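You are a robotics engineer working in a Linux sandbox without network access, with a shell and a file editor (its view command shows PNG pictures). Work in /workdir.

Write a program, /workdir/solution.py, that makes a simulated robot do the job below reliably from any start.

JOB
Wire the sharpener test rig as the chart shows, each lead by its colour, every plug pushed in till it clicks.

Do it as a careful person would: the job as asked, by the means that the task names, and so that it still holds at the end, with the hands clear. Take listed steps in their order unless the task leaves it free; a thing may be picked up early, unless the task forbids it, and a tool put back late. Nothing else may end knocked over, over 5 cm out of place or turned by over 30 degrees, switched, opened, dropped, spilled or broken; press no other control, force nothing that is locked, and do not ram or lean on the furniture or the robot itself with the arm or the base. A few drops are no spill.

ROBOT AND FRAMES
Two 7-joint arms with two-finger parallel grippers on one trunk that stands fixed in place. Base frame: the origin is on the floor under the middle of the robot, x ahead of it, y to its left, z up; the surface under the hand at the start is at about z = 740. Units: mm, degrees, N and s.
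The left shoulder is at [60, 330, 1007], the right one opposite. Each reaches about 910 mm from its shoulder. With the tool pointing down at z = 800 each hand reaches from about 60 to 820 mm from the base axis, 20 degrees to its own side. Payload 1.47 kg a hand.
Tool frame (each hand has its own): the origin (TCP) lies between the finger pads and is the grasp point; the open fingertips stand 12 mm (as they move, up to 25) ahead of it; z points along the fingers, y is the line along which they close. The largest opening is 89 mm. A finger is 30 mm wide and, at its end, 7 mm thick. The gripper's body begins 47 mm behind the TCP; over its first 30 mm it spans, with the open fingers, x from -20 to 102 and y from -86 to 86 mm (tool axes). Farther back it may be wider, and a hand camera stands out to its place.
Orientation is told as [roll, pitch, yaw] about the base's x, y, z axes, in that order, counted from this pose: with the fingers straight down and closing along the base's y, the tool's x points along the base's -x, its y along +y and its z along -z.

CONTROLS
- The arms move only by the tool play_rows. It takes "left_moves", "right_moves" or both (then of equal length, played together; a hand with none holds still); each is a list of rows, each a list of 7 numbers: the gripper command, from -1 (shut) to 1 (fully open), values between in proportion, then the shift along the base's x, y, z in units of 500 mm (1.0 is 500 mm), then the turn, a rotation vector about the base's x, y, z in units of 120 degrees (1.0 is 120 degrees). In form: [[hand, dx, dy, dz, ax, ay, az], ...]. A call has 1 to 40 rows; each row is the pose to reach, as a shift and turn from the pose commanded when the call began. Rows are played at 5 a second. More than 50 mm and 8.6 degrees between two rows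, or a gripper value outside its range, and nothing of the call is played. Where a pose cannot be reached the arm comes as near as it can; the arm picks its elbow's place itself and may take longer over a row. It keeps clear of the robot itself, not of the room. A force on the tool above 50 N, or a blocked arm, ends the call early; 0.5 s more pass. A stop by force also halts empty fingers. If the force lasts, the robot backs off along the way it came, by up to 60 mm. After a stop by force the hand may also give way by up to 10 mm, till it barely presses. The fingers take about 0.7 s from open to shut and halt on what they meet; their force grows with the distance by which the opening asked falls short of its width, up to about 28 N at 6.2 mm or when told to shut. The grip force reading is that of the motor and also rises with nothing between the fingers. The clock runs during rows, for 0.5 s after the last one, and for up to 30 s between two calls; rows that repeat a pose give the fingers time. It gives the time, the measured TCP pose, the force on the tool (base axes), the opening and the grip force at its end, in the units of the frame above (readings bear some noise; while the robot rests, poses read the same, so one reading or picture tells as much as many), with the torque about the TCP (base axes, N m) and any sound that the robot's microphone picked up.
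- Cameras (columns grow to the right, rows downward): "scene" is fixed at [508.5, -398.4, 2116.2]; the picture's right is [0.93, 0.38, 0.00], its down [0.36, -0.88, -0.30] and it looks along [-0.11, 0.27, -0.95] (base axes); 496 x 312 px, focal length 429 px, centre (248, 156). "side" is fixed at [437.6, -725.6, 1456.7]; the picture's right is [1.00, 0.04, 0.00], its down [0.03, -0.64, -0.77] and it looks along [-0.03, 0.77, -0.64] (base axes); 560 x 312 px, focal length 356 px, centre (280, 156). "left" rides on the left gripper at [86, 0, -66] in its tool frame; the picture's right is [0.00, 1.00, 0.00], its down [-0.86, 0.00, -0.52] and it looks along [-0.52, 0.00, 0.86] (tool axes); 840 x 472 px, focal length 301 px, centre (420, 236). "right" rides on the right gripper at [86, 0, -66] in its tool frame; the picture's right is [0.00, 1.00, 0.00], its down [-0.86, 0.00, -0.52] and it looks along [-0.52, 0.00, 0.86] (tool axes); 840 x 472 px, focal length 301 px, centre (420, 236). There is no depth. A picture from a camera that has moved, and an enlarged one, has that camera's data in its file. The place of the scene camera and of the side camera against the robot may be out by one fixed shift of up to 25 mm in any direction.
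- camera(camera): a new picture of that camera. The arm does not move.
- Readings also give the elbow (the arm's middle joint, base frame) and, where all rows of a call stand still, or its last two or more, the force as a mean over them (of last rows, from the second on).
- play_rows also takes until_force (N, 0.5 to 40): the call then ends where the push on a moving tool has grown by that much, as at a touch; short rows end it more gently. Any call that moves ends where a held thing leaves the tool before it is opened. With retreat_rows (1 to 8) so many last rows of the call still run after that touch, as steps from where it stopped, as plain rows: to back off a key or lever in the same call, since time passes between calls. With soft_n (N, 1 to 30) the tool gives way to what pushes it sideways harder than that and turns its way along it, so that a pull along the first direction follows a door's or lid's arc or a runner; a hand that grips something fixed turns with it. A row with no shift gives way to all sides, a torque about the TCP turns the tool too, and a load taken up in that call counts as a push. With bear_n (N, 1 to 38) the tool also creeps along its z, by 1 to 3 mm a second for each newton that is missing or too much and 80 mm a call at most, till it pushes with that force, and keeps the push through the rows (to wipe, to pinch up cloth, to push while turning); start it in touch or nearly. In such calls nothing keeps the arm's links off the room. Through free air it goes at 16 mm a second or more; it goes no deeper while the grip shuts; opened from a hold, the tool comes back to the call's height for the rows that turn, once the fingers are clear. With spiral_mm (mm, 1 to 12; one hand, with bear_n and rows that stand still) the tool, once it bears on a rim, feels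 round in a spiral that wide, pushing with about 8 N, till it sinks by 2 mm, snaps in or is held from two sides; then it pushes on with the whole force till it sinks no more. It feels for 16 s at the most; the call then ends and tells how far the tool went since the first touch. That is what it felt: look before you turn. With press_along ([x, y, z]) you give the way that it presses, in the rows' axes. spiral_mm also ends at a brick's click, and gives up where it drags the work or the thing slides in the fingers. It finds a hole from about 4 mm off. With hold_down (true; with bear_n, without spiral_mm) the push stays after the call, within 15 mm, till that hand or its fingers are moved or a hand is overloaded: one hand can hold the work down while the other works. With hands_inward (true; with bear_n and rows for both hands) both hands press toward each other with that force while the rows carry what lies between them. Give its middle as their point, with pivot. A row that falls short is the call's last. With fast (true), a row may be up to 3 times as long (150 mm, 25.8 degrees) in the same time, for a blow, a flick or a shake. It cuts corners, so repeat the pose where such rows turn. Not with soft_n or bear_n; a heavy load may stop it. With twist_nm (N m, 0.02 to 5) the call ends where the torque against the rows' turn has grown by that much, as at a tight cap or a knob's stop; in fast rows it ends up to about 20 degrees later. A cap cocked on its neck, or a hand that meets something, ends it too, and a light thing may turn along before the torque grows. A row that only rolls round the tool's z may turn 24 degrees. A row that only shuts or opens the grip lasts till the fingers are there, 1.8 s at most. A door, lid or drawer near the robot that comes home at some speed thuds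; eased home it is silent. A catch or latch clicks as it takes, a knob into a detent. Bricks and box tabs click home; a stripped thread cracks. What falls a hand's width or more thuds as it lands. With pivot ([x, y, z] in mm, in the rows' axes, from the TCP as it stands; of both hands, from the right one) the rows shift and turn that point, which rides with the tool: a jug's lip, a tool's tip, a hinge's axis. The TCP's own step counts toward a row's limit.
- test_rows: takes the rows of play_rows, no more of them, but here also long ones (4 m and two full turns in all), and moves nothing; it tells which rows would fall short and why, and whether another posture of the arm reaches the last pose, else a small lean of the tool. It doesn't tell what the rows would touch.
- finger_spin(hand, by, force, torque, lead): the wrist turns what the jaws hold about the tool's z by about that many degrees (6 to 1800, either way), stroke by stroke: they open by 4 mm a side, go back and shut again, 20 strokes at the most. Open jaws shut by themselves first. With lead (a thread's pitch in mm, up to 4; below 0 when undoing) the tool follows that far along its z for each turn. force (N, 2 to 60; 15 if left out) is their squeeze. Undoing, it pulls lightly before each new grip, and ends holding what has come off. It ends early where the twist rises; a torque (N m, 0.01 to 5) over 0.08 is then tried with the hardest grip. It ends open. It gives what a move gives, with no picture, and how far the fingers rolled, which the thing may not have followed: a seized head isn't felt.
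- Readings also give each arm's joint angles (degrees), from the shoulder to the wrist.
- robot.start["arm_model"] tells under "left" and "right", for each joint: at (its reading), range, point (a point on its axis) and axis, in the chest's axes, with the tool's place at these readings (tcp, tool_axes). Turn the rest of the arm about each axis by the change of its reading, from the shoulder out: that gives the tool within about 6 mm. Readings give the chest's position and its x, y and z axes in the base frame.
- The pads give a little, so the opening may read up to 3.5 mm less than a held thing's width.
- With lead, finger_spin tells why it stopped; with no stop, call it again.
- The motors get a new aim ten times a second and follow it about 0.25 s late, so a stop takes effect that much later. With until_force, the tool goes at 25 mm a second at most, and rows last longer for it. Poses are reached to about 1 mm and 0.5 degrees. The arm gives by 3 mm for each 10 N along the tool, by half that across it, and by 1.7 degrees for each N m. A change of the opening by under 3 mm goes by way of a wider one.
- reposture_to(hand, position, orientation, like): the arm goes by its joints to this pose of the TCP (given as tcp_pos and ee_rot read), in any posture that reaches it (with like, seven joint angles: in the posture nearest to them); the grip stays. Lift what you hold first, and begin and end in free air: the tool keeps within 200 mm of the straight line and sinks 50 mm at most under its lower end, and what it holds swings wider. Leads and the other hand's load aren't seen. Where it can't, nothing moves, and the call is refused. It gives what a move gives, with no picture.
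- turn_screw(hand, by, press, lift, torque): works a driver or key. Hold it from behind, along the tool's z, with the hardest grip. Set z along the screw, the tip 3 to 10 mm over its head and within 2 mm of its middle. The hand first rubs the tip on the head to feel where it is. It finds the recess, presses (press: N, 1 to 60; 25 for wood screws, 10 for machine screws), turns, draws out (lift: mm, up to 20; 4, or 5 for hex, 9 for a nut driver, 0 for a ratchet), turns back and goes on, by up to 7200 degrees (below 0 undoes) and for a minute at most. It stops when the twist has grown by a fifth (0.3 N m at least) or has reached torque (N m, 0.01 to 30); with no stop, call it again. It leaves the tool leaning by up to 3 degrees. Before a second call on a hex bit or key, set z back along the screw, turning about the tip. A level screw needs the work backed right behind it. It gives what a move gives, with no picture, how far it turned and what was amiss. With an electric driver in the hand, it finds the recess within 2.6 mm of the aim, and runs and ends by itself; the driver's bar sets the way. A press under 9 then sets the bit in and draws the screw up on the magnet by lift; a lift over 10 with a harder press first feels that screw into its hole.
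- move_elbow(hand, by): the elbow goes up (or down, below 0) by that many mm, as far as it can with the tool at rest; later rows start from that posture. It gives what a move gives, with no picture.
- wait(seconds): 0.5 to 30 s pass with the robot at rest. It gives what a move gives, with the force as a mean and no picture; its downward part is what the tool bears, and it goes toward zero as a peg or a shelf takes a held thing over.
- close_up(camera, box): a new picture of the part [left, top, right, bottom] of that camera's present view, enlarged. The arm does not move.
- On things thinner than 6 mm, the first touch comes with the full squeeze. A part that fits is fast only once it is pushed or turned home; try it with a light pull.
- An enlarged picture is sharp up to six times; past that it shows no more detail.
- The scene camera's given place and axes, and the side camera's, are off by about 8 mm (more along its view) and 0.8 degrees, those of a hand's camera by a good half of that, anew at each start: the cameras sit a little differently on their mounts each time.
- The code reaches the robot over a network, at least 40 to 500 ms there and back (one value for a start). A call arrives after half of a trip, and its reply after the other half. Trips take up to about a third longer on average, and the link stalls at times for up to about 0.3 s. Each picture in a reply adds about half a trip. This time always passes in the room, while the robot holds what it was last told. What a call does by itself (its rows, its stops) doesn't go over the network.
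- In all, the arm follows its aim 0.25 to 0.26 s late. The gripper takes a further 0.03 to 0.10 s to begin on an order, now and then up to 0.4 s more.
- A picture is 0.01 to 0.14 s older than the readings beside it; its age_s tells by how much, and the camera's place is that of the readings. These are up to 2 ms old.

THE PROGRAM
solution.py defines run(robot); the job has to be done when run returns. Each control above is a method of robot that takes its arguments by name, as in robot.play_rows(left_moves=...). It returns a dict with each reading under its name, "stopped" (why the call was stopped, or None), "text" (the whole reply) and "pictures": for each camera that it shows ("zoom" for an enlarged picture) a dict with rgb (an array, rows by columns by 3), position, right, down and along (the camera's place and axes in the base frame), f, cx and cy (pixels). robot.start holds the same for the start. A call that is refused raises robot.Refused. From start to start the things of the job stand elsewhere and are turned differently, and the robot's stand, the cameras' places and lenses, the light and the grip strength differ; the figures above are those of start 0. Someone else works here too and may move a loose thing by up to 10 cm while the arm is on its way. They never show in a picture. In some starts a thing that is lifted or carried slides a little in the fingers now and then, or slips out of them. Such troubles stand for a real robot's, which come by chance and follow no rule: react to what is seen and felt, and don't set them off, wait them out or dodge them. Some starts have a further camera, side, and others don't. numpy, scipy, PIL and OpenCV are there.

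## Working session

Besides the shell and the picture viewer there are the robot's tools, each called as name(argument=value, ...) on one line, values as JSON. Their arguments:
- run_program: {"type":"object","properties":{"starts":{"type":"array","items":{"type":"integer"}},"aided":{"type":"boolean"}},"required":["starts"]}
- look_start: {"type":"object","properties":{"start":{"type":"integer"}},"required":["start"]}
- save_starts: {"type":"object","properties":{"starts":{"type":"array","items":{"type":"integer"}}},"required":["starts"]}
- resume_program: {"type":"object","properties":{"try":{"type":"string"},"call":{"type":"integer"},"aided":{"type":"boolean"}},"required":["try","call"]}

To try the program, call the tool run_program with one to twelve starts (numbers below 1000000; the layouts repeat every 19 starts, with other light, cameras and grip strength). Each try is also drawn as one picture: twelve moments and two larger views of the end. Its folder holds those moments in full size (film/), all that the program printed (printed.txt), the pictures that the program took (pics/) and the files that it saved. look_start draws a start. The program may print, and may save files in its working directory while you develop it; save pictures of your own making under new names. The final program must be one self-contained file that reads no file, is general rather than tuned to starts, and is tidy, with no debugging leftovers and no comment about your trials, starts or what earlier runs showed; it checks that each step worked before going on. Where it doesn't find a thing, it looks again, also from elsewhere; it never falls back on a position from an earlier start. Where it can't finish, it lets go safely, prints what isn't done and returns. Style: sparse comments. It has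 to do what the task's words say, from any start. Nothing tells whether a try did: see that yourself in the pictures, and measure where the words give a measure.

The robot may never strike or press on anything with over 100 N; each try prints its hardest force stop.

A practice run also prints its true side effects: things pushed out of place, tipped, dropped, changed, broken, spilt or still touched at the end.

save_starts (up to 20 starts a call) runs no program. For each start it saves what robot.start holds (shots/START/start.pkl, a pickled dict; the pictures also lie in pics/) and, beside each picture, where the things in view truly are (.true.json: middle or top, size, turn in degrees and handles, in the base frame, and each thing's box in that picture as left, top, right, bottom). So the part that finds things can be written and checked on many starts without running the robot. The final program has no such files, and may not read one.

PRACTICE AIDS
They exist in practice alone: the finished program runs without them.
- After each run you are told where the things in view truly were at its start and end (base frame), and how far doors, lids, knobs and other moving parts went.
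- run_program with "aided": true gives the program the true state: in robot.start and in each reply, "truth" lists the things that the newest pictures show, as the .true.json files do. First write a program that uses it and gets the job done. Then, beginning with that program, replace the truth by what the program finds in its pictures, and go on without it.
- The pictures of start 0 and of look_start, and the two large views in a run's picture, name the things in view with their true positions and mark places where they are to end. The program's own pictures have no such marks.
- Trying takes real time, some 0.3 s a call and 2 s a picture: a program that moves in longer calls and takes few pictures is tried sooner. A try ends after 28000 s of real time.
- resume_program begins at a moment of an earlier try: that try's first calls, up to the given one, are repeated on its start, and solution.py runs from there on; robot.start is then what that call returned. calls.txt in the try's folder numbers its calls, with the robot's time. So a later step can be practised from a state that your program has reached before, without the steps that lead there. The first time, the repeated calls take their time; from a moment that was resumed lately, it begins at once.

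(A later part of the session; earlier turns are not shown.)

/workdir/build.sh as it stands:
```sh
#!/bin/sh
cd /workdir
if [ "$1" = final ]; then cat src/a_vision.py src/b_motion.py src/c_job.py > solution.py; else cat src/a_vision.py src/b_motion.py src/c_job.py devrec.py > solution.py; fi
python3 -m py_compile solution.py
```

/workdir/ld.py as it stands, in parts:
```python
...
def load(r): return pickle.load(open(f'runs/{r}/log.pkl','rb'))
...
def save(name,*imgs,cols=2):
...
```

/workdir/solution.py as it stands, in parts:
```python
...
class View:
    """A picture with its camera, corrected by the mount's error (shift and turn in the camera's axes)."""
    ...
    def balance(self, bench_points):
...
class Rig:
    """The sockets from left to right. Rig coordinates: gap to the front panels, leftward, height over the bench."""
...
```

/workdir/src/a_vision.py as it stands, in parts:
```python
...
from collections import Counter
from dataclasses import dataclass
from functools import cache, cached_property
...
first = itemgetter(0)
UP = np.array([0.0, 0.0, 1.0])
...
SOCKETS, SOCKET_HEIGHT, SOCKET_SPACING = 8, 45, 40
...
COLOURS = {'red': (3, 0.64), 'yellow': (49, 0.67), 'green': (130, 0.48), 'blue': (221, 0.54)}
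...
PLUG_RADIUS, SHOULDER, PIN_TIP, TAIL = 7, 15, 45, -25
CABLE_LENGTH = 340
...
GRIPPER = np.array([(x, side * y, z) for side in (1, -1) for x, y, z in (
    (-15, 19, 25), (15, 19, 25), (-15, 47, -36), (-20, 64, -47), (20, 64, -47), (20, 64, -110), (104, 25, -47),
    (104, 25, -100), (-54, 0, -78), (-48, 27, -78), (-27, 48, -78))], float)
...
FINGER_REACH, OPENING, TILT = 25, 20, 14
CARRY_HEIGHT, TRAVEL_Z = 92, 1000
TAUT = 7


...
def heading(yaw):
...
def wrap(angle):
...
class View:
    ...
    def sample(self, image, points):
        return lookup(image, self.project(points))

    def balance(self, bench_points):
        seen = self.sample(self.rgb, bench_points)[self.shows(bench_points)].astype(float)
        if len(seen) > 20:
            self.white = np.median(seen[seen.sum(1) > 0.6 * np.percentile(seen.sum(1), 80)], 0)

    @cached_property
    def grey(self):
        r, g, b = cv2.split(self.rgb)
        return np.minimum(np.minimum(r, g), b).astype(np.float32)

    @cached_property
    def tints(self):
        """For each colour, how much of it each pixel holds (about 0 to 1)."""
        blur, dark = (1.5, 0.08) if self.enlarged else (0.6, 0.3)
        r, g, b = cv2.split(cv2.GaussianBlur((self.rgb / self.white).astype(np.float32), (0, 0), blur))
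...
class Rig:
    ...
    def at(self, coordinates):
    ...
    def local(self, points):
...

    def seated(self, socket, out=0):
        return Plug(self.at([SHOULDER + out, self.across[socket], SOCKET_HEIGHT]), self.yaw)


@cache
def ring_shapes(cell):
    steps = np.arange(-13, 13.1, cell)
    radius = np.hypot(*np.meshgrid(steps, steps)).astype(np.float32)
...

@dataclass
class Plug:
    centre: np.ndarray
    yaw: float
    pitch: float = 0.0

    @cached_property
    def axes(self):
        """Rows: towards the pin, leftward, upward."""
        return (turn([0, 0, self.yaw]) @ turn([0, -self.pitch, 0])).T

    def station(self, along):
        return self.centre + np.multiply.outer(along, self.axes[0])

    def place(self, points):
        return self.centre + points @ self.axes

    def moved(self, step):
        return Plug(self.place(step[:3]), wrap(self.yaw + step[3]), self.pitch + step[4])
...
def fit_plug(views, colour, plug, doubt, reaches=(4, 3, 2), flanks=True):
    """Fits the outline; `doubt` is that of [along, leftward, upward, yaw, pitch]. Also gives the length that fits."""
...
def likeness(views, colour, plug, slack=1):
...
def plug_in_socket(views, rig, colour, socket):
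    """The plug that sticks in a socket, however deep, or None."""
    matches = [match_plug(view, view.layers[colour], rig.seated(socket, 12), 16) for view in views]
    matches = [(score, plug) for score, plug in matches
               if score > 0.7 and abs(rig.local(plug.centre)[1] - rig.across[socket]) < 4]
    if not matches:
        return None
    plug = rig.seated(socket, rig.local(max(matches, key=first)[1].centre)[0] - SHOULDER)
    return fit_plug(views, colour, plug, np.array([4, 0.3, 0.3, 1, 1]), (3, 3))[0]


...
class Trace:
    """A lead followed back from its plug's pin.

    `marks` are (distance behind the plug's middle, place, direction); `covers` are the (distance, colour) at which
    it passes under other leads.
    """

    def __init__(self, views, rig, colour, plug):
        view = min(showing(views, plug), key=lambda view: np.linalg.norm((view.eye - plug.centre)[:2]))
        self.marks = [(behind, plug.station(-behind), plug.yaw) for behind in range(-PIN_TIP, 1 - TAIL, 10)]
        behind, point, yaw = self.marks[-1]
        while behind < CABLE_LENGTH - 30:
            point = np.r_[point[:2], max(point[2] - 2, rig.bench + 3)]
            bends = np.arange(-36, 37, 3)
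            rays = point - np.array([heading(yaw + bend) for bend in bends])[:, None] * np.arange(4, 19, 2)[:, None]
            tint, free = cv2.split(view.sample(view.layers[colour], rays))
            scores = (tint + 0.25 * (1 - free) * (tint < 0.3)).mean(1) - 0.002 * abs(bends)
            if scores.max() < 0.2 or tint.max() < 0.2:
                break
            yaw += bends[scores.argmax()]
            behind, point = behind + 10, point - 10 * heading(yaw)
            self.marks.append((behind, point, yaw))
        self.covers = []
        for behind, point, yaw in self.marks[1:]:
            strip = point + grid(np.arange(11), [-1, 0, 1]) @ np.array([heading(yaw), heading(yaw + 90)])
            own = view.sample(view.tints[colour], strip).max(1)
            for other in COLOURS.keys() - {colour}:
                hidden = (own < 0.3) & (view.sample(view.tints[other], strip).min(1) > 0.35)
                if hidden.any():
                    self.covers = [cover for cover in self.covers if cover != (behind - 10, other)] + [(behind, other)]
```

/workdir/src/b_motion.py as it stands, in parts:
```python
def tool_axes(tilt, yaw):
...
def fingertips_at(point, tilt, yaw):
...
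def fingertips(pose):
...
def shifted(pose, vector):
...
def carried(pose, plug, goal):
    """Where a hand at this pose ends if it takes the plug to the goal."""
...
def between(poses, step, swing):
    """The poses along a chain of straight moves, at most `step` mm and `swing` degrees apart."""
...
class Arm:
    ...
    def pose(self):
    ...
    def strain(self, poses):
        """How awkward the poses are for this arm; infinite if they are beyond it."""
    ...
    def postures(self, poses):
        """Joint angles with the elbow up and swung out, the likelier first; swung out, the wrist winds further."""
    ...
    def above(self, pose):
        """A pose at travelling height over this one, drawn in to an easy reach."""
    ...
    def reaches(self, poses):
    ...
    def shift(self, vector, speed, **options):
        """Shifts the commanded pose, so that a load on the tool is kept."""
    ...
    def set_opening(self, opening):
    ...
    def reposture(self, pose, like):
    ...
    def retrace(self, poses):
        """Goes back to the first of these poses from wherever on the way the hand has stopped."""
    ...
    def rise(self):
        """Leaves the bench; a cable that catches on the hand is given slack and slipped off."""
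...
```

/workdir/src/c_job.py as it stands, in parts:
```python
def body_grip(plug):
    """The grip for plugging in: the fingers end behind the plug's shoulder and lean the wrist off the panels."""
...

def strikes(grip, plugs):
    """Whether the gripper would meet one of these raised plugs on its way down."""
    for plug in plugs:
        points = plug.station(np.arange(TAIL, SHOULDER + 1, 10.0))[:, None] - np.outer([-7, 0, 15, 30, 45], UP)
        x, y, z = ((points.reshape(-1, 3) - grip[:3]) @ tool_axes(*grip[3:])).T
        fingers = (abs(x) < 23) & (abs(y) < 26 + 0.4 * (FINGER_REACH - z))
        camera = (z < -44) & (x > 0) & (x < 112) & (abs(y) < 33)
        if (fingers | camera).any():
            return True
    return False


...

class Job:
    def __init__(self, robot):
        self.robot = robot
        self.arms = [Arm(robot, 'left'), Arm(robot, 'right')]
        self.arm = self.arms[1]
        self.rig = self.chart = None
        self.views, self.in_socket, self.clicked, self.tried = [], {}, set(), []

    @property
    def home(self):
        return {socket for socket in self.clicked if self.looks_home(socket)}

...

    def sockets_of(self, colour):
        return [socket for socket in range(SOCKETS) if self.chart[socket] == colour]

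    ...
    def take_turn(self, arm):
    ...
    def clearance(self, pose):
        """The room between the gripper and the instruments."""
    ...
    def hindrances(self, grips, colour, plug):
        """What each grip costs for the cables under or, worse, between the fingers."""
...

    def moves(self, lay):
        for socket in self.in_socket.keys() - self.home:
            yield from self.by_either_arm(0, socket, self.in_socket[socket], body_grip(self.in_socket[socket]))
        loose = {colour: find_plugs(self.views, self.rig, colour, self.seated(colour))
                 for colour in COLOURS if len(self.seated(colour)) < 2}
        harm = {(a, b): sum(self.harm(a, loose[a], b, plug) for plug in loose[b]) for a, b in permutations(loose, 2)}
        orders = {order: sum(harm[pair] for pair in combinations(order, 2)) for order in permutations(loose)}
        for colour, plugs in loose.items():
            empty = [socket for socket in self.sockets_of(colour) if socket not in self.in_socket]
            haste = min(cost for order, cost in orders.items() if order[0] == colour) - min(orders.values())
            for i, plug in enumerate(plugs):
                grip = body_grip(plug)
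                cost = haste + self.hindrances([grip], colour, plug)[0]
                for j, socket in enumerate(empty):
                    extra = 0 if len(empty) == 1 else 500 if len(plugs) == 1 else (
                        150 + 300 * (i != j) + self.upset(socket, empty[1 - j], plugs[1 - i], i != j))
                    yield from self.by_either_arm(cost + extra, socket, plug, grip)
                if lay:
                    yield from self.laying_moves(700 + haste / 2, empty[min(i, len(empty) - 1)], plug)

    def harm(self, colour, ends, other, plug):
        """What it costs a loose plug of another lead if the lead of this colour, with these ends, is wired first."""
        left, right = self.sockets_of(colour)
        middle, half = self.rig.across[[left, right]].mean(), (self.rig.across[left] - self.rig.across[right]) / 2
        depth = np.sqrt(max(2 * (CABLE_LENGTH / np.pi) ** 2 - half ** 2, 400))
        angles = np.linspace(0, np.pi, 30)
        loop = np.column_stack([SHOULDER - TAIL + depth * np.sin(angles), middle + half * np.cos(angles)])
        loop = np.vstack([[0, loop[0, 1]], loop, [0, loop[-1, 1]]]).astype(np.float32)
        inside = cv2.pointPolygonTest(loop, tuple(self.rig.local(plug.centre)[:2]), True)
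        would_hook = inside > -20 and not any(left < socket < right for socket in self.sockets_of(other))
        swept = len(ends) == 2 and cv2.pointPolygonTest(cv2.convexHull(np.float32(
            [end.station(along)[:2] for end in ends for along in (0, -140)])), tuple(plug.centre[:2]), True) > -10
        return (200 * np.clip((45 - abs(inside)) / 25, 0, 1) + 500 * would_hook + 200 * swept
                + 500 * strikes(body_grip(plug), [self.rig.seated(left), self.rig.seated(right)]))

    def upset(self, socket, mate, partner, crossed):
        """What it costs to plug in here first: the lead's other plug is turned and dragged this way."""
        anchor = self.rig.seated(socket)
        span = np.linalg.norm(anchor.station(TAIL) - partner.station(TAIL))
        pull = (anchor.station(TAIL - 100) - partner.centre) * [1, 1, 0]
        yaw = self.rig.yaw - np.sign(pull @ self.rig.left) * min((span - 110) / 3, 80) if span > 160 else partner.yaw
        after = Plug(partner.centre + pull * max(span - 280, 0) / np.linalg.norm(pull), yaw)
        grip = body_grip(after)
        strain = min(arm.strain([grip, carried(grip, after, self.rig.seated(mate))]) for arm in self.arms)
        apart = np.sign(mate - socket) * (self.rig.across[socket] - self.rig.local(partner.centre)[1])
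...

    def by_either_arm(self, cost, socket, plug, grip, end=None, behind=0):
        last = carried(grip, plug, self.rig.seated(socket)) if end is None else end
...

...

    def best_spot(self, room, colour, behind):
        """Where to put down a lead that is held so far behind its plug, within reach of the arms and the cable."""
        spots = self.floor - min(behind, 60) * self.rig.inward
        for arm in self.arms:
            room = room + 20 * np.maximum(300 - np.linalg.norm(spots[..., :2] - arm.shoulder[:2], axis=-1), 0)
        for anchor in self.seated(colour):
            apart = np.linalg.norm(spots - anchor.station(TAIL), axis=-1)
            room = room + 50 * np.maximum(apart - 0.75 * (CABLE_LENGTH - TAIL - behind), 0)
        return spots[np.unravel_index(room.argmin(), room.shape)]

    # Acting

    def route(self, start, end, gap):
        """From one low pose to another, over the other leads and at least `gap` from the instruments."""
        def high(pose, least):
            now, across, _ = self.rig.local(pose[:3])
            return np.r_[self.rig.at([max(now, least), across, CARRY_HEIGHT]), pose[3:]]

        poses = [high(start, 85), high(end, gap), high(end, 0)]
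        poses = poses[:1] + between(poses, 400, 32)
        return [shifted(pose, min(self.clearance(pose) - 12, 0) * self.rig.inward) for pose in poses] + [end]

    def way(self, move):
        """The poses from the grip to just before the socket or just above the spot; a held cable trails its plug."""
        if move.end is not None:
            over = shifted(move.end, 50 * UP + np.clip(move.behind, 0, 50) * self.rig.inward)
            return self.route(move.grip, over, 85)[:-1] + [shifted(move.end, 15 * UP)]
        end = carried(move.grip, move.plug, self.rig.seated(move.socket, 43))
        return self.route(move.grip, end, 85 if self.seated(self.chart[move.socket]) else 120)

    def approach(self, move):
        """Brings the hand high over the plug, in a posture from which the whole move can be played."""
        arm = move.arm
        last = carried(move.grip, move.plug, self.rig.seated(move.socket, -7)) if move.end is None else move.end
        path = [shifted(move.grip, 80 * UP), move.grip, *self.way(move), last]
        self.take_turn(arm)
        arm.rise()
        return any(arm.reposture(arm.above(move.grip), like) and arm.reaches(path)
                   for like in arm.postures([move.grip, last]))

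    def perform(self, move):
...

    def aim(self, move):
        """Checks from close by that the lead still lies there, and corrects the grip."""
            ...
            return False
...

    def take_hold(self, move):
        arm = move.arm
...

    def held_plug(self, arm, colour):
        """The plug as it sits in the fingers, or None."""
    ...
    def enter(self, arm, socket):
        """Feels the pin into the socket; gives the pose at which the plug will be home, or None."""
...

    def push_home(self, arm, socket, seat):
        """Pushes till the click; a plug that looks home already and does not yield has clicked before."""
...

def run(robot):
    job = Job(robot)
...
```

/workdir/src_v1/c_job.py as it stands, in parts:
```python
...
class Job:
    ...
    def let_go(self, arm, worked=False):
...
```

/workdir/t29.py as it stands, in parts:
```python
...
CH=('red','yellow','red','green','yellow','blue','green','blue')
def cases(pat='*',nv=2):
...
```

```bash
cd /workdir; python3 - <<'E'
def sub(path, old, new):
    s=open(path).read(); assert s.count(old)==1,(path,old,s.count(old)); open(path,'w').write(s.replace(old,new))
def span(path, a, b, new):
    s=open(path).read(); i=s.index(a); j=s.index(b,i); open(path,'w').write(s[:i]+new+s[j:])
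a='src/a_vision.py'; c='src/c_job.py'
sub(a,'from dataclasses import dataclass','from dataclasses import dataclass, replace')
sub(a,'''    def seated(self, socket, out=0):
        return Plug(self.at([SHOULDER + out, self.across[socket], SOCKET_HEIGHT]), self.yaw)
''','''    def seated(self, socket, out=0):
        return Plug(self.at([SHOULDER + out, self.across[socket], SOCKET_HEIGHT]), self.yaw)

    def out(self, plug):
        """How far a plug in a socket is short of home."""
        return self.local(plug.centre)[0] - SHOULDER
''')
sub(a,'''    plug = rig.seated(socket, rig.local(max(matches, key=first)[1].centre)[0] - SHOULDER)
    return fit_plug(views, colour, plug, np.array([4, 0.3, 0.3, 1, 1]), (3, 3))[0]
''','''    out = rig.out(max(matches, key=first)[1])
    doubt = np.array([4, 0.3, 0.3, 1, 1] if out < SHOVE_RANGE else [4, 1, 3, 3, 8])
    return fit_plug(views, colour, rig.seated(socket, out), doubt, (3, 3))[0]
''')
sub(a,'TAUT = 7\n','TAUT, SHOVE_RANGE = 7, 14\n')
sub(a,'''    `marks` are (distance behind the plug's middle, place, direction); `covers` are the (distance, colour) at which
    it passes under other leads.
''','''    `marks` are (distance behind the plug's middle, place, direction); `covers` are the (distance, place, colour) at
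    which it passes under other leads.
''')
sub(a,'''                    self.covers = [cover for cover in self.covers if cover != (behind - 10, other)] + [(behind, other)]''',
'''                    self.covers = [cover for cover in self.covers if cover[::2] != (behind - 10, other)]
                    self.covers.append((behind, point, other))''')

sub(c,'''def strikes(grip, plugs):''','''def astride(grip):
    """From a body grip to the pose for shoving, with the fingers on either side of the cable."""
    return shifted(grip, -40 * heading(grip[4]) - 2.6 * UP)


def strikes(grip, plugs):''')
span(c,'@dataclass\nclass Move:','class Job:','''@dataclass
class Move:
    """A way to take a plug to its socket or, with an `end`, to lay it where it is easier to take.

    The lead is held so far `behind` the middle of the plug, and first drawn clear by the shift `escape`.
    A move without an escape shoves home a plug that sticks in its socket.
    """
    cost: float
    socket: int
    plug: Plug
    grip: np.ndarray
    escape: np.ndarray = None
    end: np.ndarray = None
    behind: float = 0
    arm: Arm = None


''')
span(c,'''        return {socket for socket in self.clicked if''','    def sockets_of','''        return {socket for socket in self.clicked & self.in_socket.keys() if self.rig.out(self.in_socket[socket]) < 3.5}

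''')
span(c,'    def moves(self, lay):','    def upset(','''    def moves(self, lay):
        for socket in self.in_socket.keys() - self.home:
            plug = self.in_socket[socket]
            if self.rig.out(plug) < SHOVE_RANGE:
                yield from self.by_either_arm(Move(0, socket, plug, astride(body_grip(plug))))
            else:
                deep = shifted(body_grip(plug), -4 * UP)
                yield from self.by_either_arm(Move(0, socket, plug, deep, -30 * self.rig.inward))
        loose = {colour: find_plugs(self.views, self.rig, colour, self.seated(colour))
                 for colour in COLOURS if len(self.seated(colour)) < 2}
        harm = {(a, b): sum(self.harm(a, loose[a], b, plug) for plug in loose[b]) for a, b in permutations(loose, 2)}
        orders = {order: sum(harm[pair] for pair in combinations(order, 2)) for order in permutations(loose)}
        for colour, plugs in loose.items():
            haste = min(cost for order, cost in orders.items() if order[0] == colour) - min(orders.values())
            if not self.seated(colour) and any(map(self.seated, loose)):
                haste += 1000
            yield from self.lead_moves(haste, colour, plugs, lay)

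    def lead_moves(self, haste, colour, plugs, lay):
        empty = [socket for socket in self.sockets_of(colour) if socket not in self.in_socket]
        traces = [Trace(self.views, self.rig, colour, plug) for plug in plugs]
        burdens = [[self.burden(trace, 0, plug.centre, self.rig.seated(socket).centre) for socket in empty]
                   for plug, trace in zip(plugs, traces)]
        for i, (plug, trace) in enumerate(zip(plugs, traces)):
            grip, escape, easiest = body_grip(plug), self.escape(colour, trace, 0, plug.centre, plug.yaw), np.inf
            hindrance = self.hindrances([grip], colour, plug)[0]
            for j, socket in enumerate(empty if escape is not None else ()):
                extra = 0 if len(empty) == 1 else 500 if len(plugs) == 1 else (
                    150 + 300 * (i != j) + burdens[1 - i][1 - j] + self.upset(socket, empty[1 - j], plugs[1 - i], i != j))
                for move in self.by_either_arm(Move(hindrance + burdens[i][j], socket, plug, grip, escape)):
                    easiest = min(easiest, move.cost + 300 * (i != j and len(plugs) == 2))
                    yield replace(move, cost=move.cost + haste + extra)
            if lay:
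                cost = 700 + haste / 2 + 4 * max(400 - easiest, 0)
                yield from self.laying_moves(cost, empty[min(i, len(empty) - 1)], plug, trace)

    def inside(self, colour, point):
        """How deep a point lies within the loop that the lead of this colour makes when it is wired."""
        left, right = self.rig.across[self.sockets_of(colour)]
        depth = np.sqrt(max(2 * (CABLE_LENGTH / np.pi) ** 2 - (left - right) ** 2 / 4, 400))
        angles = np.linspace(0, np.pi, 30)
        loop = np.column_stack([SHOULDER - TAIL + depth * np.sin(angles),
                                (left + right + (left - right) * np.cos(angles)) / 2])
        return cv2.pointPolygonTest(np.float32([[0, left], *loop, [0, right]]), tuple(self.rig.local(point)[:2]), True)

    def zone(self, colour, point):
        """Whether a point lies left of a wired lead's loop (1), within it (0) or right of it (-1)."""
        aside = self.rig.local(point)[1] - self.rig.across[self.sockets_of(colour)].mean()
        return np.sign(aside) * (self.inside(colour, point) < -10)

    def burden(self, trace, held, start, goal):
        """What it costs to carry a lead that runs under others beyond where it is held: they are dragged or hooked."""
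        cost = 0
        for behind, _, other in trace.covers:
            if behind < held:
                continue
            near = behind - held < 190
            if len(self.seated(other)) < 2:
                cost += 300 + 4 * max((start - goal) @ self.rig.left, 0) if near else 100
            elif self.zone(other, start) != self.zone(other, goal):
                cost += 1500 if near else 500
            elif behind - held < 55:
                cost += 400
        return cost

    def escape(self, colour, trace, held, hold, yaw):
        """The shift that draws a plug from under the leads that cross it ahead of the hold; None if there is none."""
        crossings = [point for behind, point, _ in trace.covers if behind < held]
        if not crossings:
            return 6 * UP - 4 * heading(yaw)
        away = np.degrees(np.arctan2(*(hold - crossings[-1])[1::-1]))
        for slope, swerve in product(np.radians((12, 40, 65)), (0, -35, 35)):
            goal = crossings[-1] + (held + 62) * (np.cos(slope) * heading(away + swerve) + np.sin(slope) * UP)
            gap, across, _ = self.rig.local(goal)
            if 60 < gap < 320 and across > self.rig.across[-1] - 30 and self.tether(colour, held, goal) < 0.9:
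                return goal - hold
        return None

    def tether(self, colour, held, places):
        """How much of the cable between its plugged end and the hold is needed to reach these places."""
        spans = [np.linalg.norm(places - anchor.station(TAIL), axis=-1) for anchor in self.seated(colour)]
        return sum(spans) / (CABLE_LENGTH - TAIL - held)

    def harm(self, colour, ends, other, plug):
        """What it costs a loose plug of another lead if the lead of this colour, with these ends, is wired first."""
        left, right = self.sockets_of(colour)
        inside = self.inside(colour, plug.centre)
        would_hook = inside > -20 and not any(left < socket < right for socket in self.sockets_of(other))
        swept = len(ends) == 2 and cv2.pointPolygonTest(cv2.convexHull(np.float32(
            [end.station(along)[:2] for end in ends for along in (0, -140)])), tuple(plug.centre[:2]), True) > -10
        return (200 * np.clip((45 - abs(inside)) / 25, 0, 1) + 500 * would_hook + 200 * swept
                + 500 * strikes(body_grip(plug), [self.rig.seated(left), self.rig.seated(right)]))

''')
span(c,'    def by_either_arm(','    @cached_property\n    def floor','''    def last_pose(self, move, out=0):
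        return carried(move.grip, move.plug, self.rig.seated(move.socket, out)) if move.end is None else move.end

    def by_either_arm(self, move):
        poses = [move.grip, move.grip if move.escape is None else shifted(move.grip, move.escape), self.last_pose(move)]
        cost = move.cost + 500 * sum(np.linalg.norm(move.grip[:3] - other.grip[:3]) < 16 for other in self.tried)
        for arm in self.arms:
            total = cost + arm.strain(poses) + 30 * (arm is not self.arm)
            if total < np.inf:
                yield replace(move, cost=total, arm=arm)

    def laying_moves(self, cost, socket, plug, trace):
        colour, room = self.chart[socket], self.room(socket, plug.centre)
        holds = [(-33, plug.station(33), plug.yaw), (0, plug.centre, plug.yaw)]
        moves = []
        for behind, point, yaw in holds + [mark for mark in trace.marks if 30 < mark[0] < 210]:
            escape = self.escape(colour, trace, behind, point, yaw)
            if escape is None:
                continue
            spot, worse = self.best_spot(room, colour, behind)
            extra = max(1.5 * behind, -8 * behind) + worse / 5 + self.burden(trace, behind, point, spot)
            for skew, flip in product((0, -18, 18) if behind > 0 else (0,), (0, 180)):
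                grip = fingertips_at(np.r_[point[:2], self.rig.bench + 1], 0, yaw + flip + skew)
                end = fingertips_at(spot + UP, 0, grip[4] + wrap(self.rig.yaw - yaw))
                if self.clearance(end) > 5:
                    moves.append(Move(cost + extra + 2 * abs(skew), socket, plug, grip, escape, end, behind))
        for move, hindrance in zip(moves, self.hindrances([move.grip for move in moves], colour, plug) if moves else ()):
            yield from self.by_either_arm(replace(move, cost=move.cost + hindrance))

''')
span(c,'    def best_spot(','    def aim(','''    def best_spot(self, room, colour, behind):
        """Where to put down a lead that is held so far behind its plug, and what the arms' and cable's reach add."""
        spots = self.floor - trail(behind) * self.rig.inward
        cost = room + 12000 * np.maximum(self.tether(colour, behind, spots) - 0.75, 0)
        cost += 20 * np.maximum(self.rig.local(spots)[..., 0] - 300, 0)
        for arm in self.arms:
            cost += 20 * np.maximum(300 - np.linalg.norm(spots[..., :2] - arm.shoulder[:2], axis=-1), 0)
        return spots[np.unravel_index(cost.argmin(), cost.shape)], cost.min() - room.min()

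    # Acting

    def route(self, start, end):
        """From one low pose to above another, over the other leads and clear of the instruments."""
        def high(pose, least):
            gap, across, height = self.rig.local(pose[:3])
            return np.r_[self.rig.at([max(gap, least), across, max(height, CARRY_HEIGHT)]), pose[3:]]

        poses = [start, high(start, 85), *between([high(start, 85), high(end, 95), high(end, 0)], 400, 32)]
        return [shifted(pose, min(self.clearance(pose) - 12, 0) * self.rig.inward) for pose in poses]

    def way(self, move):
        """The poses from the grip to just before the socket or just above the spot; a held cable trails its plug."""
        if move.escape is None:
            return []
        over = end = self.last_pose(move, 43)
        if move.end is not None:
            over, end = shifted(end, trail(move.behind) * self.rig.inward), shifted(end, 15 * UP)
        return self.route(shifted(move.grip, move.escape), over) + [end]

    def approach(self, move):
        """Brings the hand high over the plug, in a posture from which the whole move can be played."""
        arm, last = move.arm, self.last_pose(move, -7)
        path = [shifted(move.grip, 80 * UP), move.grip, *self.way(move), last]
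        self.take_turn(arm)
        arm.rise()
        return any(arm.reposture(arm.above(move.grip), like) and arm.reaches(path)
                   for like in arm.postures([move.grip, last]))

    def perform(self, move):
        arm = move.arm
        if not (self.aim(move) and self.descend(move)):
            worked = False
        elif move.escape is None:
            worked = self.shove(arm, move.socket)
        elif not (self.take_hold(move) and self.carry(move)):
            worked = False
        elif move.end is not None:
            arm.move([shifted(move.end, 1.5 * UP)], 25, until_force=4)
            worked = True
        else:
            seat = self.enter(arm, move.socket)
            worked = self.give_up(move) if seat is None else self.push_home(arm, move.socket, seat)
        arm.let_go()
        return worked

''')
span(c,'    def take_hold(','    def held_plug(','''    def descend(self, move):
        arm = move.arm
        lowest = (move.grip[:3] + GRIPPER @ tool_axes(*move.grip[3:]).T)[:, 2].min() - self.rig.bench
        if lowest < 2.5:
            move.grip = shifted(move.grip, (1 - lowest) * UP)
        if not arm.move([shifted(move.grip, 20 * UP)], 120):
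            return False
        arm.move([move.grip], 20, until_force=5)
        return arm.position[2] < move.grip[2] + 4

    def take_hold(self, move):
        move.arm.set_opening(0)
        return 12 < move.arm.width < 15.5 if move.behind == 0 else 0.8 < move.arm.width < 10

    def carry(self, move):
        """Follows the way; if a cable gets taut, it takes the lead back to where it lay."""
        arm, way = move.arm, self.way(move)
        if arm.move(way, 130, until_force=TAUT):
            return True
        if arm.width > 0.5:
            arm.retrace([shifted(move.grip, 1.5 * UP), *way])
        return False

    def give_up(self, move):
        """Lays down on a clear spot what the hand still holds."""
        arm, here = move.arm, move.arm.pose
        if arm.width > 0.5:
            spot, _ = self.best_spot(self.room(move.socket, fingertips(here)), self.chart[move.socket], 0)
            end = fingertips_at(spot + 6 * UP, TILT, here[4])
            arm.move([*self.route(here, end), shifted(end, 30 * UP)], 130, until_force=TAUT)
            arm.move([np.r_[arm.position[:2], end[2], arm.pose[3:]]], 25, until_force=4)
        return False

''')
span(c,'    def push_home(','def run(robot)','''    def push(self, arm, travel, speed, force):
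        """Pushes towards the panel and eases off again; True if the force was reached."""
        arm.clicked = False
        firm = not arm.shift(travel * self.rig.inward, speed, until_force=force)
        arm.shift(min(arm.force @ self.rig.inward, 0) / 2.5 * self.rig.inward, 25)
        return firm

    def count_in(self, socket):
        self.clicked.add(socket)
        self.in_socket[socket] = self.rig.seated(socket)
        return True

    def push_home(self, arm, socket, seat):
        """Pushes till the click; if the plug slides in the fingers instead, it is shoved from behind."""
        self.push(arm, (seat[:3] - arm.position) @ self.rig.inward + 11, 20, 28)
        if arm.clicked:
            return self.count_in(socket)
        if arm.width < 12:
            return False
        arm.set_opening(OPENING)
        return arm.move([astride(arm.pose)], until_force=5) and self.shove(arm, socket)

    def shove(self, arm, socket):
        """Pushes on the plug's rear face; a plug that does not yield to more than a click takes is home already."""
        arm.set_opening(6)
        firm = self.push(arm, 46, 12, 34)
        return (arm.clicked or firm and arm.width < 11) and self.count_in(socket)


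''')
sub(c,'''def strikes(grip, plugs):''','''def trail(behind):
    """How far a lead that is held so far behind its plug is drawn along the bench as it is laid down."""
    return min(0.9 * behind, 90)


def strikes(grip, plugs):''')
E
cat > devrec.py <<'E'


import pickle as _pickle, time as _time, traceback as _tb, builtins as _bi
np.set_printoptions(precision=1, suppress=True, linewidth=200)
_run = run
_NOW = [0.0, 0]
_OUT = []
_STAT = Counter()
def print(*a):
    line = ' '.join(map(str, a)); _OUT.append(line)
    if line.startswith(('Not done', 'Traceback', 'real')): _bi.print(line)
def _fmt(x):
    if isinstance(x, Move): return f'Move({x.cost:.0f} {x.arm.hand} s{x.socket} {_fmt(x.plug)} ' + ('SHOVE ' if x.escape is None else '' if x.end is None else f'LAY b{x.behind} grip {x.grip} end {x.end}') + (f' ESC{x.escape}' if x.escape is not None and np.linalg.norm(x.escape) > 9 else '') + ')'
    if isinstance(x, Plug): return f'<{x.centre} y{x.yaw:.0f} p{x.pitch:.1f}>'
    if isinstance(x, Arm): return x.hand
    if isinstance(x, (list, tuple)): return '[' + ', '.join(map(_fmt, x)) + ']'
    if isinstance(x, (View, Rig)): return '.'
    if isinstance(x, float): return f'{x:.2f}'
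    return str(x)
def _trace(name):
    f = getattr(Job, name)
    def g(self, *a, **k):
        r = f(self, *a, **k)
        arm = self.arm
        if name == 'look_for_moves':
            print(f'--- {_NOW[0]:.0f}s #{_NOW[1]} home {sorted(self.home)} out', {s: round(float(self.rig.local(p.centre)[0] - 15), 1) for s, p in sorted(self.in_socket.items())}, len(self.views), 'views')
            for m in r[:4]: print('      ', _fmt(m))
        else:
            if name == 'survey':
                print(self.rig.sockets.T, [a.mount for a in self.arms])
                _pickle.dump((self.rig.sockets, {a.hand: a.mount for a in self.arms}), open('cal.pkl', 'wb'))
            elif name != 'read_chart' and (r is False or r is None or r is np.False_): _STAT[name + '!'] += 1
            elif name in ('approach', 'shove'): _STAT[name] += 1
            print(f'{_NOW[0]:.0f}s #{_NOW[1]} {name}', _fmt(a) if name in ('approach',) else '', '->', _fmt(r), '| at', arm.pose, 'w', arm.width, 'F', arm.force)
        return r
    setattr(Job, name, g)
for _n in ('survey', 'read_chart', 'look_for_moves', 'approach', 'aim', 'descend', 'take_hold', 'carry', 'held_plug', 'enter', 'push_home', 'shove', 'give_up'): _trace(_n)
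_find = find_plugs
def find_plugs(views, rig, colour, seated):
    r = _find(views, rig, colour, seated); print('     found', colour, _fmt(r), [round(float(likeness(views, colour, p)), 2) for p in r], [[(b, o[0]) for b, _, o in Trace(views, rig, colour, p).covers] for p in r]); return r
class _Rec:
    def __init__(s, robot):
        s._r = robot; s.start = robot.start; s.Refused = robot.Refused; s.log = []; s.t0 = _time.time()
    def __getattr__(s, name):
        def call(**kw):
            _NOW[1] += 1
            try:
                r = getattr(s._r, name)(**kw)
            except s.Refused as e:
                s.log.append((name, kw, ('refused', str(e)), _time.time() - s.t0)); print('REFUSED', name, kw if name != 'play_rows' else '', str(e)[:200]); raise
            s.log.append((name, kw, r, _time.time() - s.t0))
            _NOW[0] = r.get('time_s', _NOW[0])
            odd = {k: str(v)[:110] for k, v in r.items() if v and (k in ('stopped', 'heard') or 'short' in k or 'reach' in k)}
            if odd: print(f'        #{_NOW[1]}', name, odd)
            if r.get('heard'): _STAT[str(r['heard'])] += 1
            return r
        return call
def run(robot):
    rec = _Rec(robot)
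    try:
        _run(rec)
    except Exception:
        print(_tb.format_exc())
    finally:
        print('real', round(_time.time() - rec.t0), 'robot', round(_NOW[0]), dict(_STAT))
        open('trace.txt', 'w').write('\n'.join(_OUT) + '\n')
        _pickle.dump((robot.start, rec.log), open('log.pkl', 'wb'))
E
./build.sh; cat > t34.py <<'E'
# offline planner on recorded looks
exec(open('t29.py').read().split("if __name__")[0])
import builtins; print=builtins.print
start=pickle.load(open('shots/0/start.pkl','rb'))
for a in sys.argv[1:]:
    run,*ns=a.split(':')
    for k,(r,n,rig,views,ins) in enumerate(cases(run,4)):
        if ns and str(k) not in ns: continue
        job=Job(types.SimpleNamespace(start=start)); job.rig,job.chart,job.views,job.in_socket=rig,CH,views,ins
        job.clicked=set(ins); t=time.time()
        ms=sorted(job.moves(True),key=lambda m:m.cost)
        print(r,k,n,sorted(ins),f'{time.time()-t:.1f}s')
        seen=set()
        for m in ms:
            key=(m.socket,m.end is None,tuple(m.plug.centre.round()))
            if key not in seen and len(seen)<4: seen.add(key); print('    ',_fmt(m)[:190])
E
python3 t34.py 013_start22:0:1:2:3:4:5:6 013_start23:0:2:6:9 2>&1 | tail -70
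```

```text
013_start22 0 19 [] 8.0s
     Move(353 right s7 <[505.    9.9 747.2] y-0 p0.3> )
     Move(585 right s5 <[506.5 120.  747. ] y-0 p-0.2> )
     Move(602 left s2 <[464.7 155.  746.6] y2 p-0.8> )
     Move(620 left s2 <[462.7 265.3 746.3] y3 p-1.9> )
013_start22 1 37 [7] 8.8s
     Move(121 left s5 <[469.   31.7 747.7] y46 p0.6> )
     Move(1403 left s4 <[499.9 344.  746.5] y15 p0.0> )
     Move(1604 left s2 <[464.6 154.6 746.9] y2 p-0.8> )
     Move(1620 left s2 <[462.5 264.7 746.8] y3 p-1.3> )
013_start22 2 56 [5, 7] 8.4s
     Move(407 left s4 <[499.5 343.8 746.9] y14 p0.5> )
     Move(603 left s2 <[464.6 154.9 747.2] y1 p0.5> )
     Move(620 left s2 <[462.3 264.9 747. ] y1 p0.3> )
     Move(663 left s1 <[473.7 450.8 746.6] y14 p0.3> )
013_start22 3 74 [4, 5, 7] 7.5s
     Move(297 left s1 <[444.5 335.  746.3] y53 p2.5> )
     Move(1454 right s2 <[465.  155.3 746.4] y1 p-0.0> LAY b95 grip [370.  154.8 765.5   0.    1.3] end [367.2 222.2 765.5   0.    0.1] ESC[-94.7  89.3  32.6])
     Move(1566 left s0 <[462.5 265.4 746.3] y2 p0.2> LAY b105 grip [357.6 261.9 765.5   0.  187.6] end [362.5 393.2 765.5   0.  180.1] ESC[ -97.8 -100.    34.7])
     Move(1602 right s6 <[ 491.8 -174.2  748. ] y16 p1.8> LAY b35 grip [ 458.3 -184.2  765.5    0.   198.7] end [421.4  54.3 765.5   0.  180.1] ESC[-41.9  44.4  23.4])
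013_start22 4 100 [1, 4, 5, 7] 7.8s
     Move(759 right s2 <[464.  154.7 747.1] y1 p-0.5> LAY b35 grip [429.  153.8 765.5   0.    1.4] end [349.2 225.2 765.5   0.    0.1] ESC[-64.9  -1.6  22. ])
     Move(858 left s0 <[462.3 264.5 747.3] y2 p0.4> LAY b45 grip [417.3 264.3 765.5   0.  178.6] end [412.  384.3 765.5   0.  180.1] ESC[-84.6   2.   26.2])
     Move(1161 right s3 <[463.2 -68.2 748.2] y16 p1.0> LAY b65 grip [400.3 -84.5 765.5   0.   12.5] end [394.3  81.2 765.5   0.    0.1] ESC[-101.8  -22.6   27.7])
     Move(1604 right s6 <[463.2 -68.2 748.2] y16 p1.0> )
013_start22 5 115 [1, 4, 5, 7] 4.5s
     Move(752 right s6 <[ 491.2 -174.4  747.8] y16 p1.1> LAY b35 grip [ 457.5 -183.8  765.5    0.   195.6] end [421.4  54.3 765.5   0.  180.1])
     Move(811 right s3 <[463.  -68.3 747.8] y16 p0.9> LAY b65 grip [400.2 -84.9 765.5   0.   12.7] end [394.3  78.2 765.5   0.    0.1] ESC[-101.7  -23.    27.3])
     Move(827 left s0 <[456.7 267.8 747.2] y-18 p-1.7> LAY b35 grip [424.  280.  765.5   0.  153.1] end [421.  399.3 765.5   0.  180.1] ESC[-69.3  28.5  21.9])
     Move(905 right s6 <[463.  -68.3 747.8] y16 p0.9> )
013_start22 6 144 [1, 4, 5, 7] 7.2s
     Move(207 left s3 <[477.    4.5 746.3] y9 p1.1> )
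     Move(248 right s6 <[ 493.  -166.1  746.3] y-21 p-3.0> )
     Move(506 right s6 <[477.    4.5 746.3] y9 p1.1> )
     Move(518 left s3 <[ 493.  -166.1  746.3] y-21 p-3.0> )
013_start23 0 19 [] 7.0s
     Move(350 right s4 <[413.5   4.6 747.8] y22 p-0.0> )
     Move(380 left s1 <[372.4 106.1 748.4] y22 p-0.3> )
     Move(650 right s4 <[372.4 106.1 748.4] y22 p-0.3> )
     Move(821 left s1 <[413.5   4.6 747.8] y22 p-0.0> )
013_start23 2 62 [0, 2] 10.7s
     Move(1067 right s1 <[371.7 107.9 747.4] y20 p-0.7> LAY b65 grip [311.1  84.7 765.9   0.   25.5] end [304.7 156.8 765.9   0.    0.1])
     Move(1094 right s4 <[424.9  71.4 747.4] y41 p1.2> LAY b75 grip [370.9  19.5 765.9   0.  227.5] end [385.9  30.9 765.9   0.  180.1] ESC[-79.3 -82.   28.5])
     Move(1131 right s3 <[480.7  89.3 750.7] y-16 p-5.2> LAY b165 grip [329.5  64.7 765.9   0.  236. ] end [ 363.7 -128.1  765.9    0.   180.1] ESC[-72.2 -12.8  55.4])
     Move(1519 left s1 <[424.9  71.4 747.4] y41 p1.2>  ESC[-26.7 -23.6  13.4])
013_start23 6 149 [0, 1, 2, 5, 7] 12.6s
     Move(752 right s4 <[412.6  78.1 747.6] y52 p0.7> LAY b35 grip [389.3  52.3 765.9   0.  217.1] end [422.  -29.  765.9   0.  180.1])
     Move(998 left s4 <[412.6  78.1 747.6] y52 p0.7> )
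     Move(1480 right s3 <[484.5  74.4 750.2] y1 p-6.8> LAY b115 grip [370.4  70.5 765.9   0.   13.5] end [363.4  15.9 765.9   0.    0.1] ESC[-63.9  -2.2  44.7])
     Move(1746 right s6 <[ 369.1 -136.9  747.4] y-66 p-0.8> )
013_start23 9 212 [0, 1, 2, 3, 4, 5, 7] 4.6s
     Move(982 right s6 <[487.8  82.3 748.7] y13 p-1.5> LAY b125 grip [379.3  28.7 765.9   0.  235. ] end [363.6 -77.1 765.9   0.  180.1] ESC[  -3.1 -127.3   41.3])
     Move(3197 right s6 <[487.8  82.3 748.7] y13 p-1.5> )
```

```bash
cd /workdir; cat > resume_head.py <<'E'


def _resume(robot, old):
    start, log = _pickle.load(open(f'/workdir/runs/{old}/log.pkl', 'rb'))
    now = robot.start
    merged = dict(start); merged.update({k: v for k, v in now.items() if k != 'pictures'})
    rec = _Rec(robot); rec.start = merged
    job = Job(rec)
    sockets, mounts = _pickle.load(open(f'/workdir/runs/{old}/cal.pkl', 'rb'))
    job.rig = Rig(sockets); job.chart = ('red', 'yellow', 'red', 'green', 'yellow', 'blue', 'green', 'blue')
    for arm in job.arms:
        arm.mount = mounts[arm.hand]
        p = next(r['pictures'][arm.hand] for n, kw, r, t in log if n == 'camera' and kw['camera'] == arm.hand)
        v = View(p, arm.mount); v.balance(job.bench_points); arm.white = v.white
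        arm.opening = 0 if arm.width < 16 else 20 if arm.width < 30 else 89
    return rec, job
def run(robot):
    rec, job = _resume(robot, OLD)
    try:
        body(rec, job)
    except Exception:
        print(_tb.format_exc())
    finally:
        print('real', round(_time.time() - rec.t0), 'robot', round(_NOW[0]), dict(_STAT))
        open('trace.txt', 'w').write('\n'.join(_OUT) + '\n')
        _pickle.dump((rec.start, rec.log), open('log.pkl', 'wb'))
E
./build.sh; cat resume_head.py >> solution.py; cat >> solution.py <<'E'
OLD='013_start22'
def body(rec, job):
    arm=job.arms[0]
    rec.camera(camera='left')
    try: arm.let_go()
    finally: rec.camera(camera='left')
E
```

```text
(no output)
```

resume_program(try="013_start22", call=127)

```text
start 22: the program ran to its end; ended at 256 s after 7 calls; force stops 0; side effects: none; picture: runs/014_start22/film.png
truly, at the start (base frame, mm): red lead middle [365.0, 209.0, 743.0]; red plug middle [473.0, 266.0, 747.0], turned -89.0 degrees; red plug middle [475.0, 156.0, 747.0], turned -89.0 degrees; yellow lead middle [391.0, 375.0, 743.0]; yellow plug middle [484.0, 454.0, 747.0], turned -76.0 degrees; yellow plug middle [510.0, 347.0, 747.0], turned -76.0 degrees; green lead middle [383.0, -146.0, 743.0]; green plug middle [474.0, -65.0, 747.0], turned -75.0 degrees; green plug middle [503.0, -171.0, 747.0], turned -75.0 degrees; blue lead middle [407.0, 67.0, 743.0]; blue plug middle [517.0, 121.0, 747.0], turned -91.0 degrees; blue plug middle [515.0, 11.0, 747.0], turned -91.0 degrees
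truly, at the end (base frame, mm): red lead middle [331.0, 281.0, 743.0]; red plug middle [467.0, 265.0, 747.0], turned -110.0 degrees; red plug middle [395.0, 224.0, 747.0], turned -91.0 degrees; yellow lead middle [470.0, 230.0, 770.0]; yellow plug middle [566.0, 340.0, 785.0], turned -90.0 degrees; yellow plug middle [563.0, 120.0, 785.0], turned -90.0 degrees; green lead middle [389.0, -76.0, 743.0]; green plug middle [485.0, 9.0, 747.0], turned -81.0 degrees; green plug middle [502.0, -168.0, 747.0], turned -111.0 degrees; blue lead middle [472.0, -54.0, 772.0]; blue plug middle [570.0, 15.0, 785.0], turned -91.0 degrees; blue plug middle [570.0, -160.0, 785.0], turned -91.0 degrees; wiring chart middle [881.0, 89.0, 873.0], turned -89.0 degrees
real 18 robot 256 {}
```

```bash
cd /workdir; ls runs/014_start22 runs/014_start22/pics; python3 show.py runs/014_start22 1 12 left | cut -c1-240; python3 - <<'E'
import pickle,numpy as np
from PIL import Image
s,log=pickle.load(open('/workdir/runs/014_start22/log.pkl','rb'))
ims=[r['pictures']['left']['rgb'] for n,kw,r,t in log if n=='camera']
Image.fromarray(np.vstack(ims)).save('/workdir/v/a.png')
E
```

```text
runs/014_start22:
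calls.txt
film
film.png
log.pkl
pics
printed.txt
solution.py
trace.txt

runs/014_start22/pics:
157_left.json
157_left.png
164_left.json
164_left.png
1 camera {'camera': 'left'} | None None None F None M None w None  
2 play_rows {'left_moves': ([-0.6, 0.0, 0.0, 208.1, -0.5, -0.1, -0.1], 6), 'until_force': 5} | 243.2 [449.7, 26.1, 822.9] [0.2, -14.8, 9.4] F [4.9, -2.8, -1.8] M [-0.08, -0.15, -0.05] w 19.4 stopped in row 2 (le 
3 play_rows {'left_moves': ([-0.6, 21.7, -12.4, -15.5, -0.2, -0.0, -0.1], 1), 'until_force': 5} | 245.2 [468.0, 13.4, 805.9] [0.3, -14.2, 9.3] F [-0.3, 0.1, 0.1] M [0.0, -0.02, -0.03] w 19.4  
4 play_rows {'left_moves': ([-0.6, 0.0, 0.0, 0.0, 0.0, 0.0, 0.0], 1)} | 246.2 [467.8, 13.4, 806.2] [0.3, -14.3, 9.3] F [-0.2, -0.3, -0.8] M [-0.02, 0.0, -0.02] w 19.4  
5 play_rows {'left_moves': ([-0.6, 0.0, 0.0, 0.0, -2.6, 14.1, -0.0], 2), 'until_force': 5} | 247.4 [468.6, 13.9, 807.1] [-0.4, 0.0, 9.1] F [0.1, -0.3, 0.4] M [-0.05, 0.02, 0.0] w 19.4  
6 play_rows {'left_moves': ([-0.6, 0.0, -0.0, 192.9, 0.4, 0.1, -0.0], 6), 'until_force': 5} | 256.0 [468.3, 13.7, 999.8] [0.1, 0.0, 9.1] F [-0.7, 0.0, -0.7] M [-0.02, 0.03, -0.01] w 19.4  
7 camera {'camera': 'left'} | None None None F None M None w None  
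```

View /workdir/v/a.png

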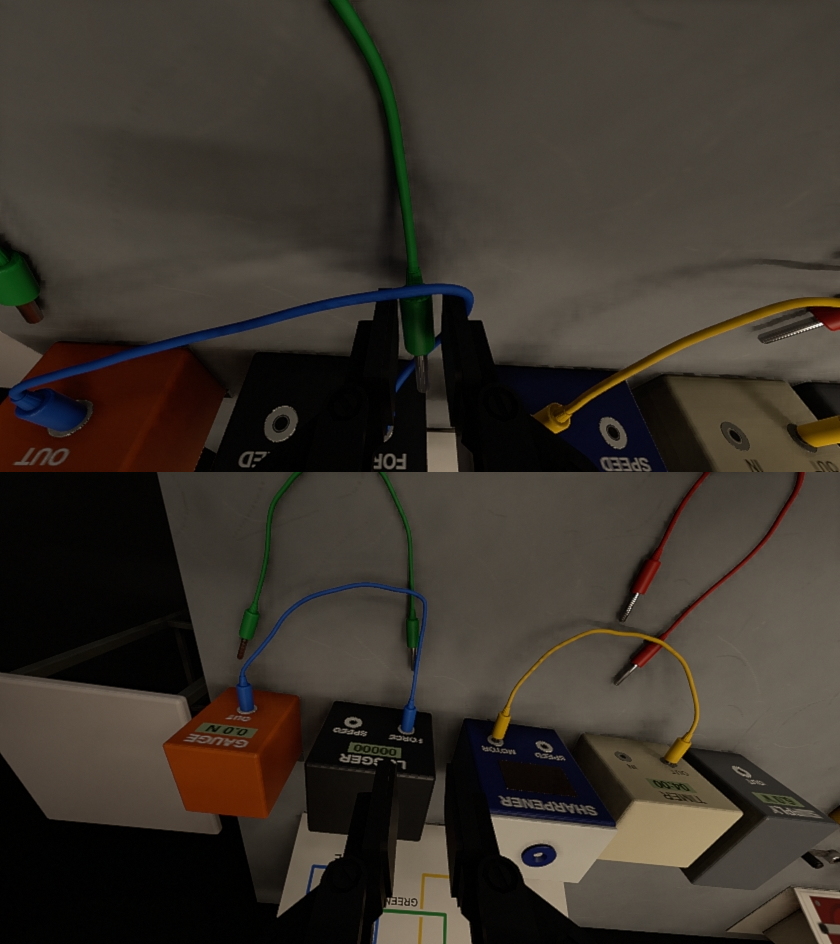

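```bash
cd /workdir; python3 show.py runs/013_start23 94 100 left | cut -c1-240; ./build.sh; cat resume_head.py >> solution.py; cat >> solution.py <<'E'
OLD='013_start23'
def body(rec, job):
    arm=job.arms[0]; job.arm=arm
    s,log=_pickle.load(open(f'/workdir/runs/{OLD}/log.pkl','rb'))
    travel=log[96][1]['left_moves'][-1][1]*500-10
    job.push_home(arm,5,shifted(arm.pose,travel*job.rig.inward))
    rec.camera(camera='left')
    arm.let_go()
E
```

```text
94 close_up {'camera': 'left', 'box': [298, 248, 547, 388]} | None None None F None M None w None  
95 play_rows {'left_moves': ([-1.0, 24.8, -1.2, -0.7, 0.1, -0.2, -0.1], 11), 'until_force': 6} | 184.4 [526.7, -185.8, 805.7] [-0.2, -15.9, 0.1] F [-0.5, -1.2, 0.2] M [-0.02, 0.07, -0.07] w 13.8 stopped in row 11 (l 
96 play_rows {'left_moves': ([-1.0, 0.0, 0.0, 0.0, 0.0, 0.0, 0.0], 5), 'bear_n': 9, 'spiral_mm': 6, 'press_along': [0.9999985354290821, 0.0017114729594294024, 0.0]} | 193.6 [534.2, -184.3, 809.3] [-0.8, -15.7, 0.4] F [0.4, -1.4, 0.1] M [-0.
97 play_rows {'left_moves': ([-1.0, 28.3, 0.0, 0.0, 0.0, 0.0, 0.0], 8), 'until_force': np.float64(30.0)} | 195.8 [546.4, -185.6, 805.6] [-0.1, -13.9, 0.2] F [-21.8, 8.7, 5.3] M [0.17, 0.47, 0.28] w 14.0  
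98 play_rows {'left_moves': ([-1.0, 8.0, 0.0, 0.0, 0.0, 0.0, 0.0], 2), 'until_force': np.float64(8.214921742393045)} | 196.8 [554.6, -185.5, 805.9] [-0.1, -13.7, 0.1] F [-23.2, 10.2, 5.2] M [0.19, 0.61, 0.23] w 14.0  
99 play_rows {'left_moves': ([-1.0, 10.0, 0.0, 0.0, 0.0, 0.0, 0.0], 3), 'until_force': np.float64(6.817491002231474)} | 197.8 [554.7, -185.6, 806.1] [0.1, -13.3, 0.1] F [-3.1, 2.9, 2.5] M [0.04, 0.11, -0.01] w 14.0 stopped in row 2 (le 
100 play_rows {'left_moves': ([-1.0, -1.2, -0.0, -0.0, 0.0, 0.0, 0.0], 1)} | 198.7 [554.7, -185.5, 806.1] [0.0, -13.4, 0.1] F [1.5, -1.1, 0.4] M [0.01, 0.17, 0.01] w 14.0  
```

resume_program(try="013_start23", call=96)

```text
start 23: the program ran to its end; ended at 201 s after 5 calls; force stops 0; side effects: none; picture: runs/015_start23/film.png
truly, at the start (base frame, mm): red lead middle [406.0, -129.0, 743.0]; red plug middle [501.0, -54.0, 747.0], turned -80.0 degrees; red plug middle [526.0, -161.0, 747.0], turned -78.0 degrees; yellow lead middle [301.0, 19.0, 743.0]; yellow plug middle [382.0, 111.0, 747.0], turned -68.0 degrees; yellow plug middle [423.0, 9.0, 747.0], turned -68.0 degrees; green lead middle [281.0, -208.0, 742.0]; green plug middle [384.0, -139.0, 747.0], turned -83.0 degrees; green plug middle [395.0, -248.0, 747.0], turned -83.0 degrees; blue lead middle [376.0, -167.0, 744.0]; blue plug middle [488.0, -117.0, 747.0], turned -91.0 degrees; blue plug middle [481.0, -226.0, 747.0], turned -92.0 degrees
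truly, at the end (base frame, mm): red lead middle [468.0, 156.0, 762.0]; red plug middle [570.0, 240.0, 785.0], turned -90.0 degrees; red plug middle [570.0, 80.0, 785.0], turned -90.0 degrees; yellow lead middle [313.0, 33.0, 743.0]; yellow plug middle [382.0, 111.0, 747.0], turned -70.0 degrees; yellow plug middle [425.0, 75.0, 747.0], turned -48.0 degrees; green lead middle [376.0, 9.0, 750.0]; green plug middle [499.0, 114.0, 748.0], turned -77.0 degrees; green plug middle [403.0, -160.0, 747.0], turned -157.0 degrees; blue lead middle [444.0, 47.0, 750.0]; blue plug middle [538.0, -13.0, 747.0], turned -155.0 degrees; blue plug middle [454.0, -83.0, 747.0], turned -154.0 degrees
real 12 robot 201 {'push_home!': 1}
```

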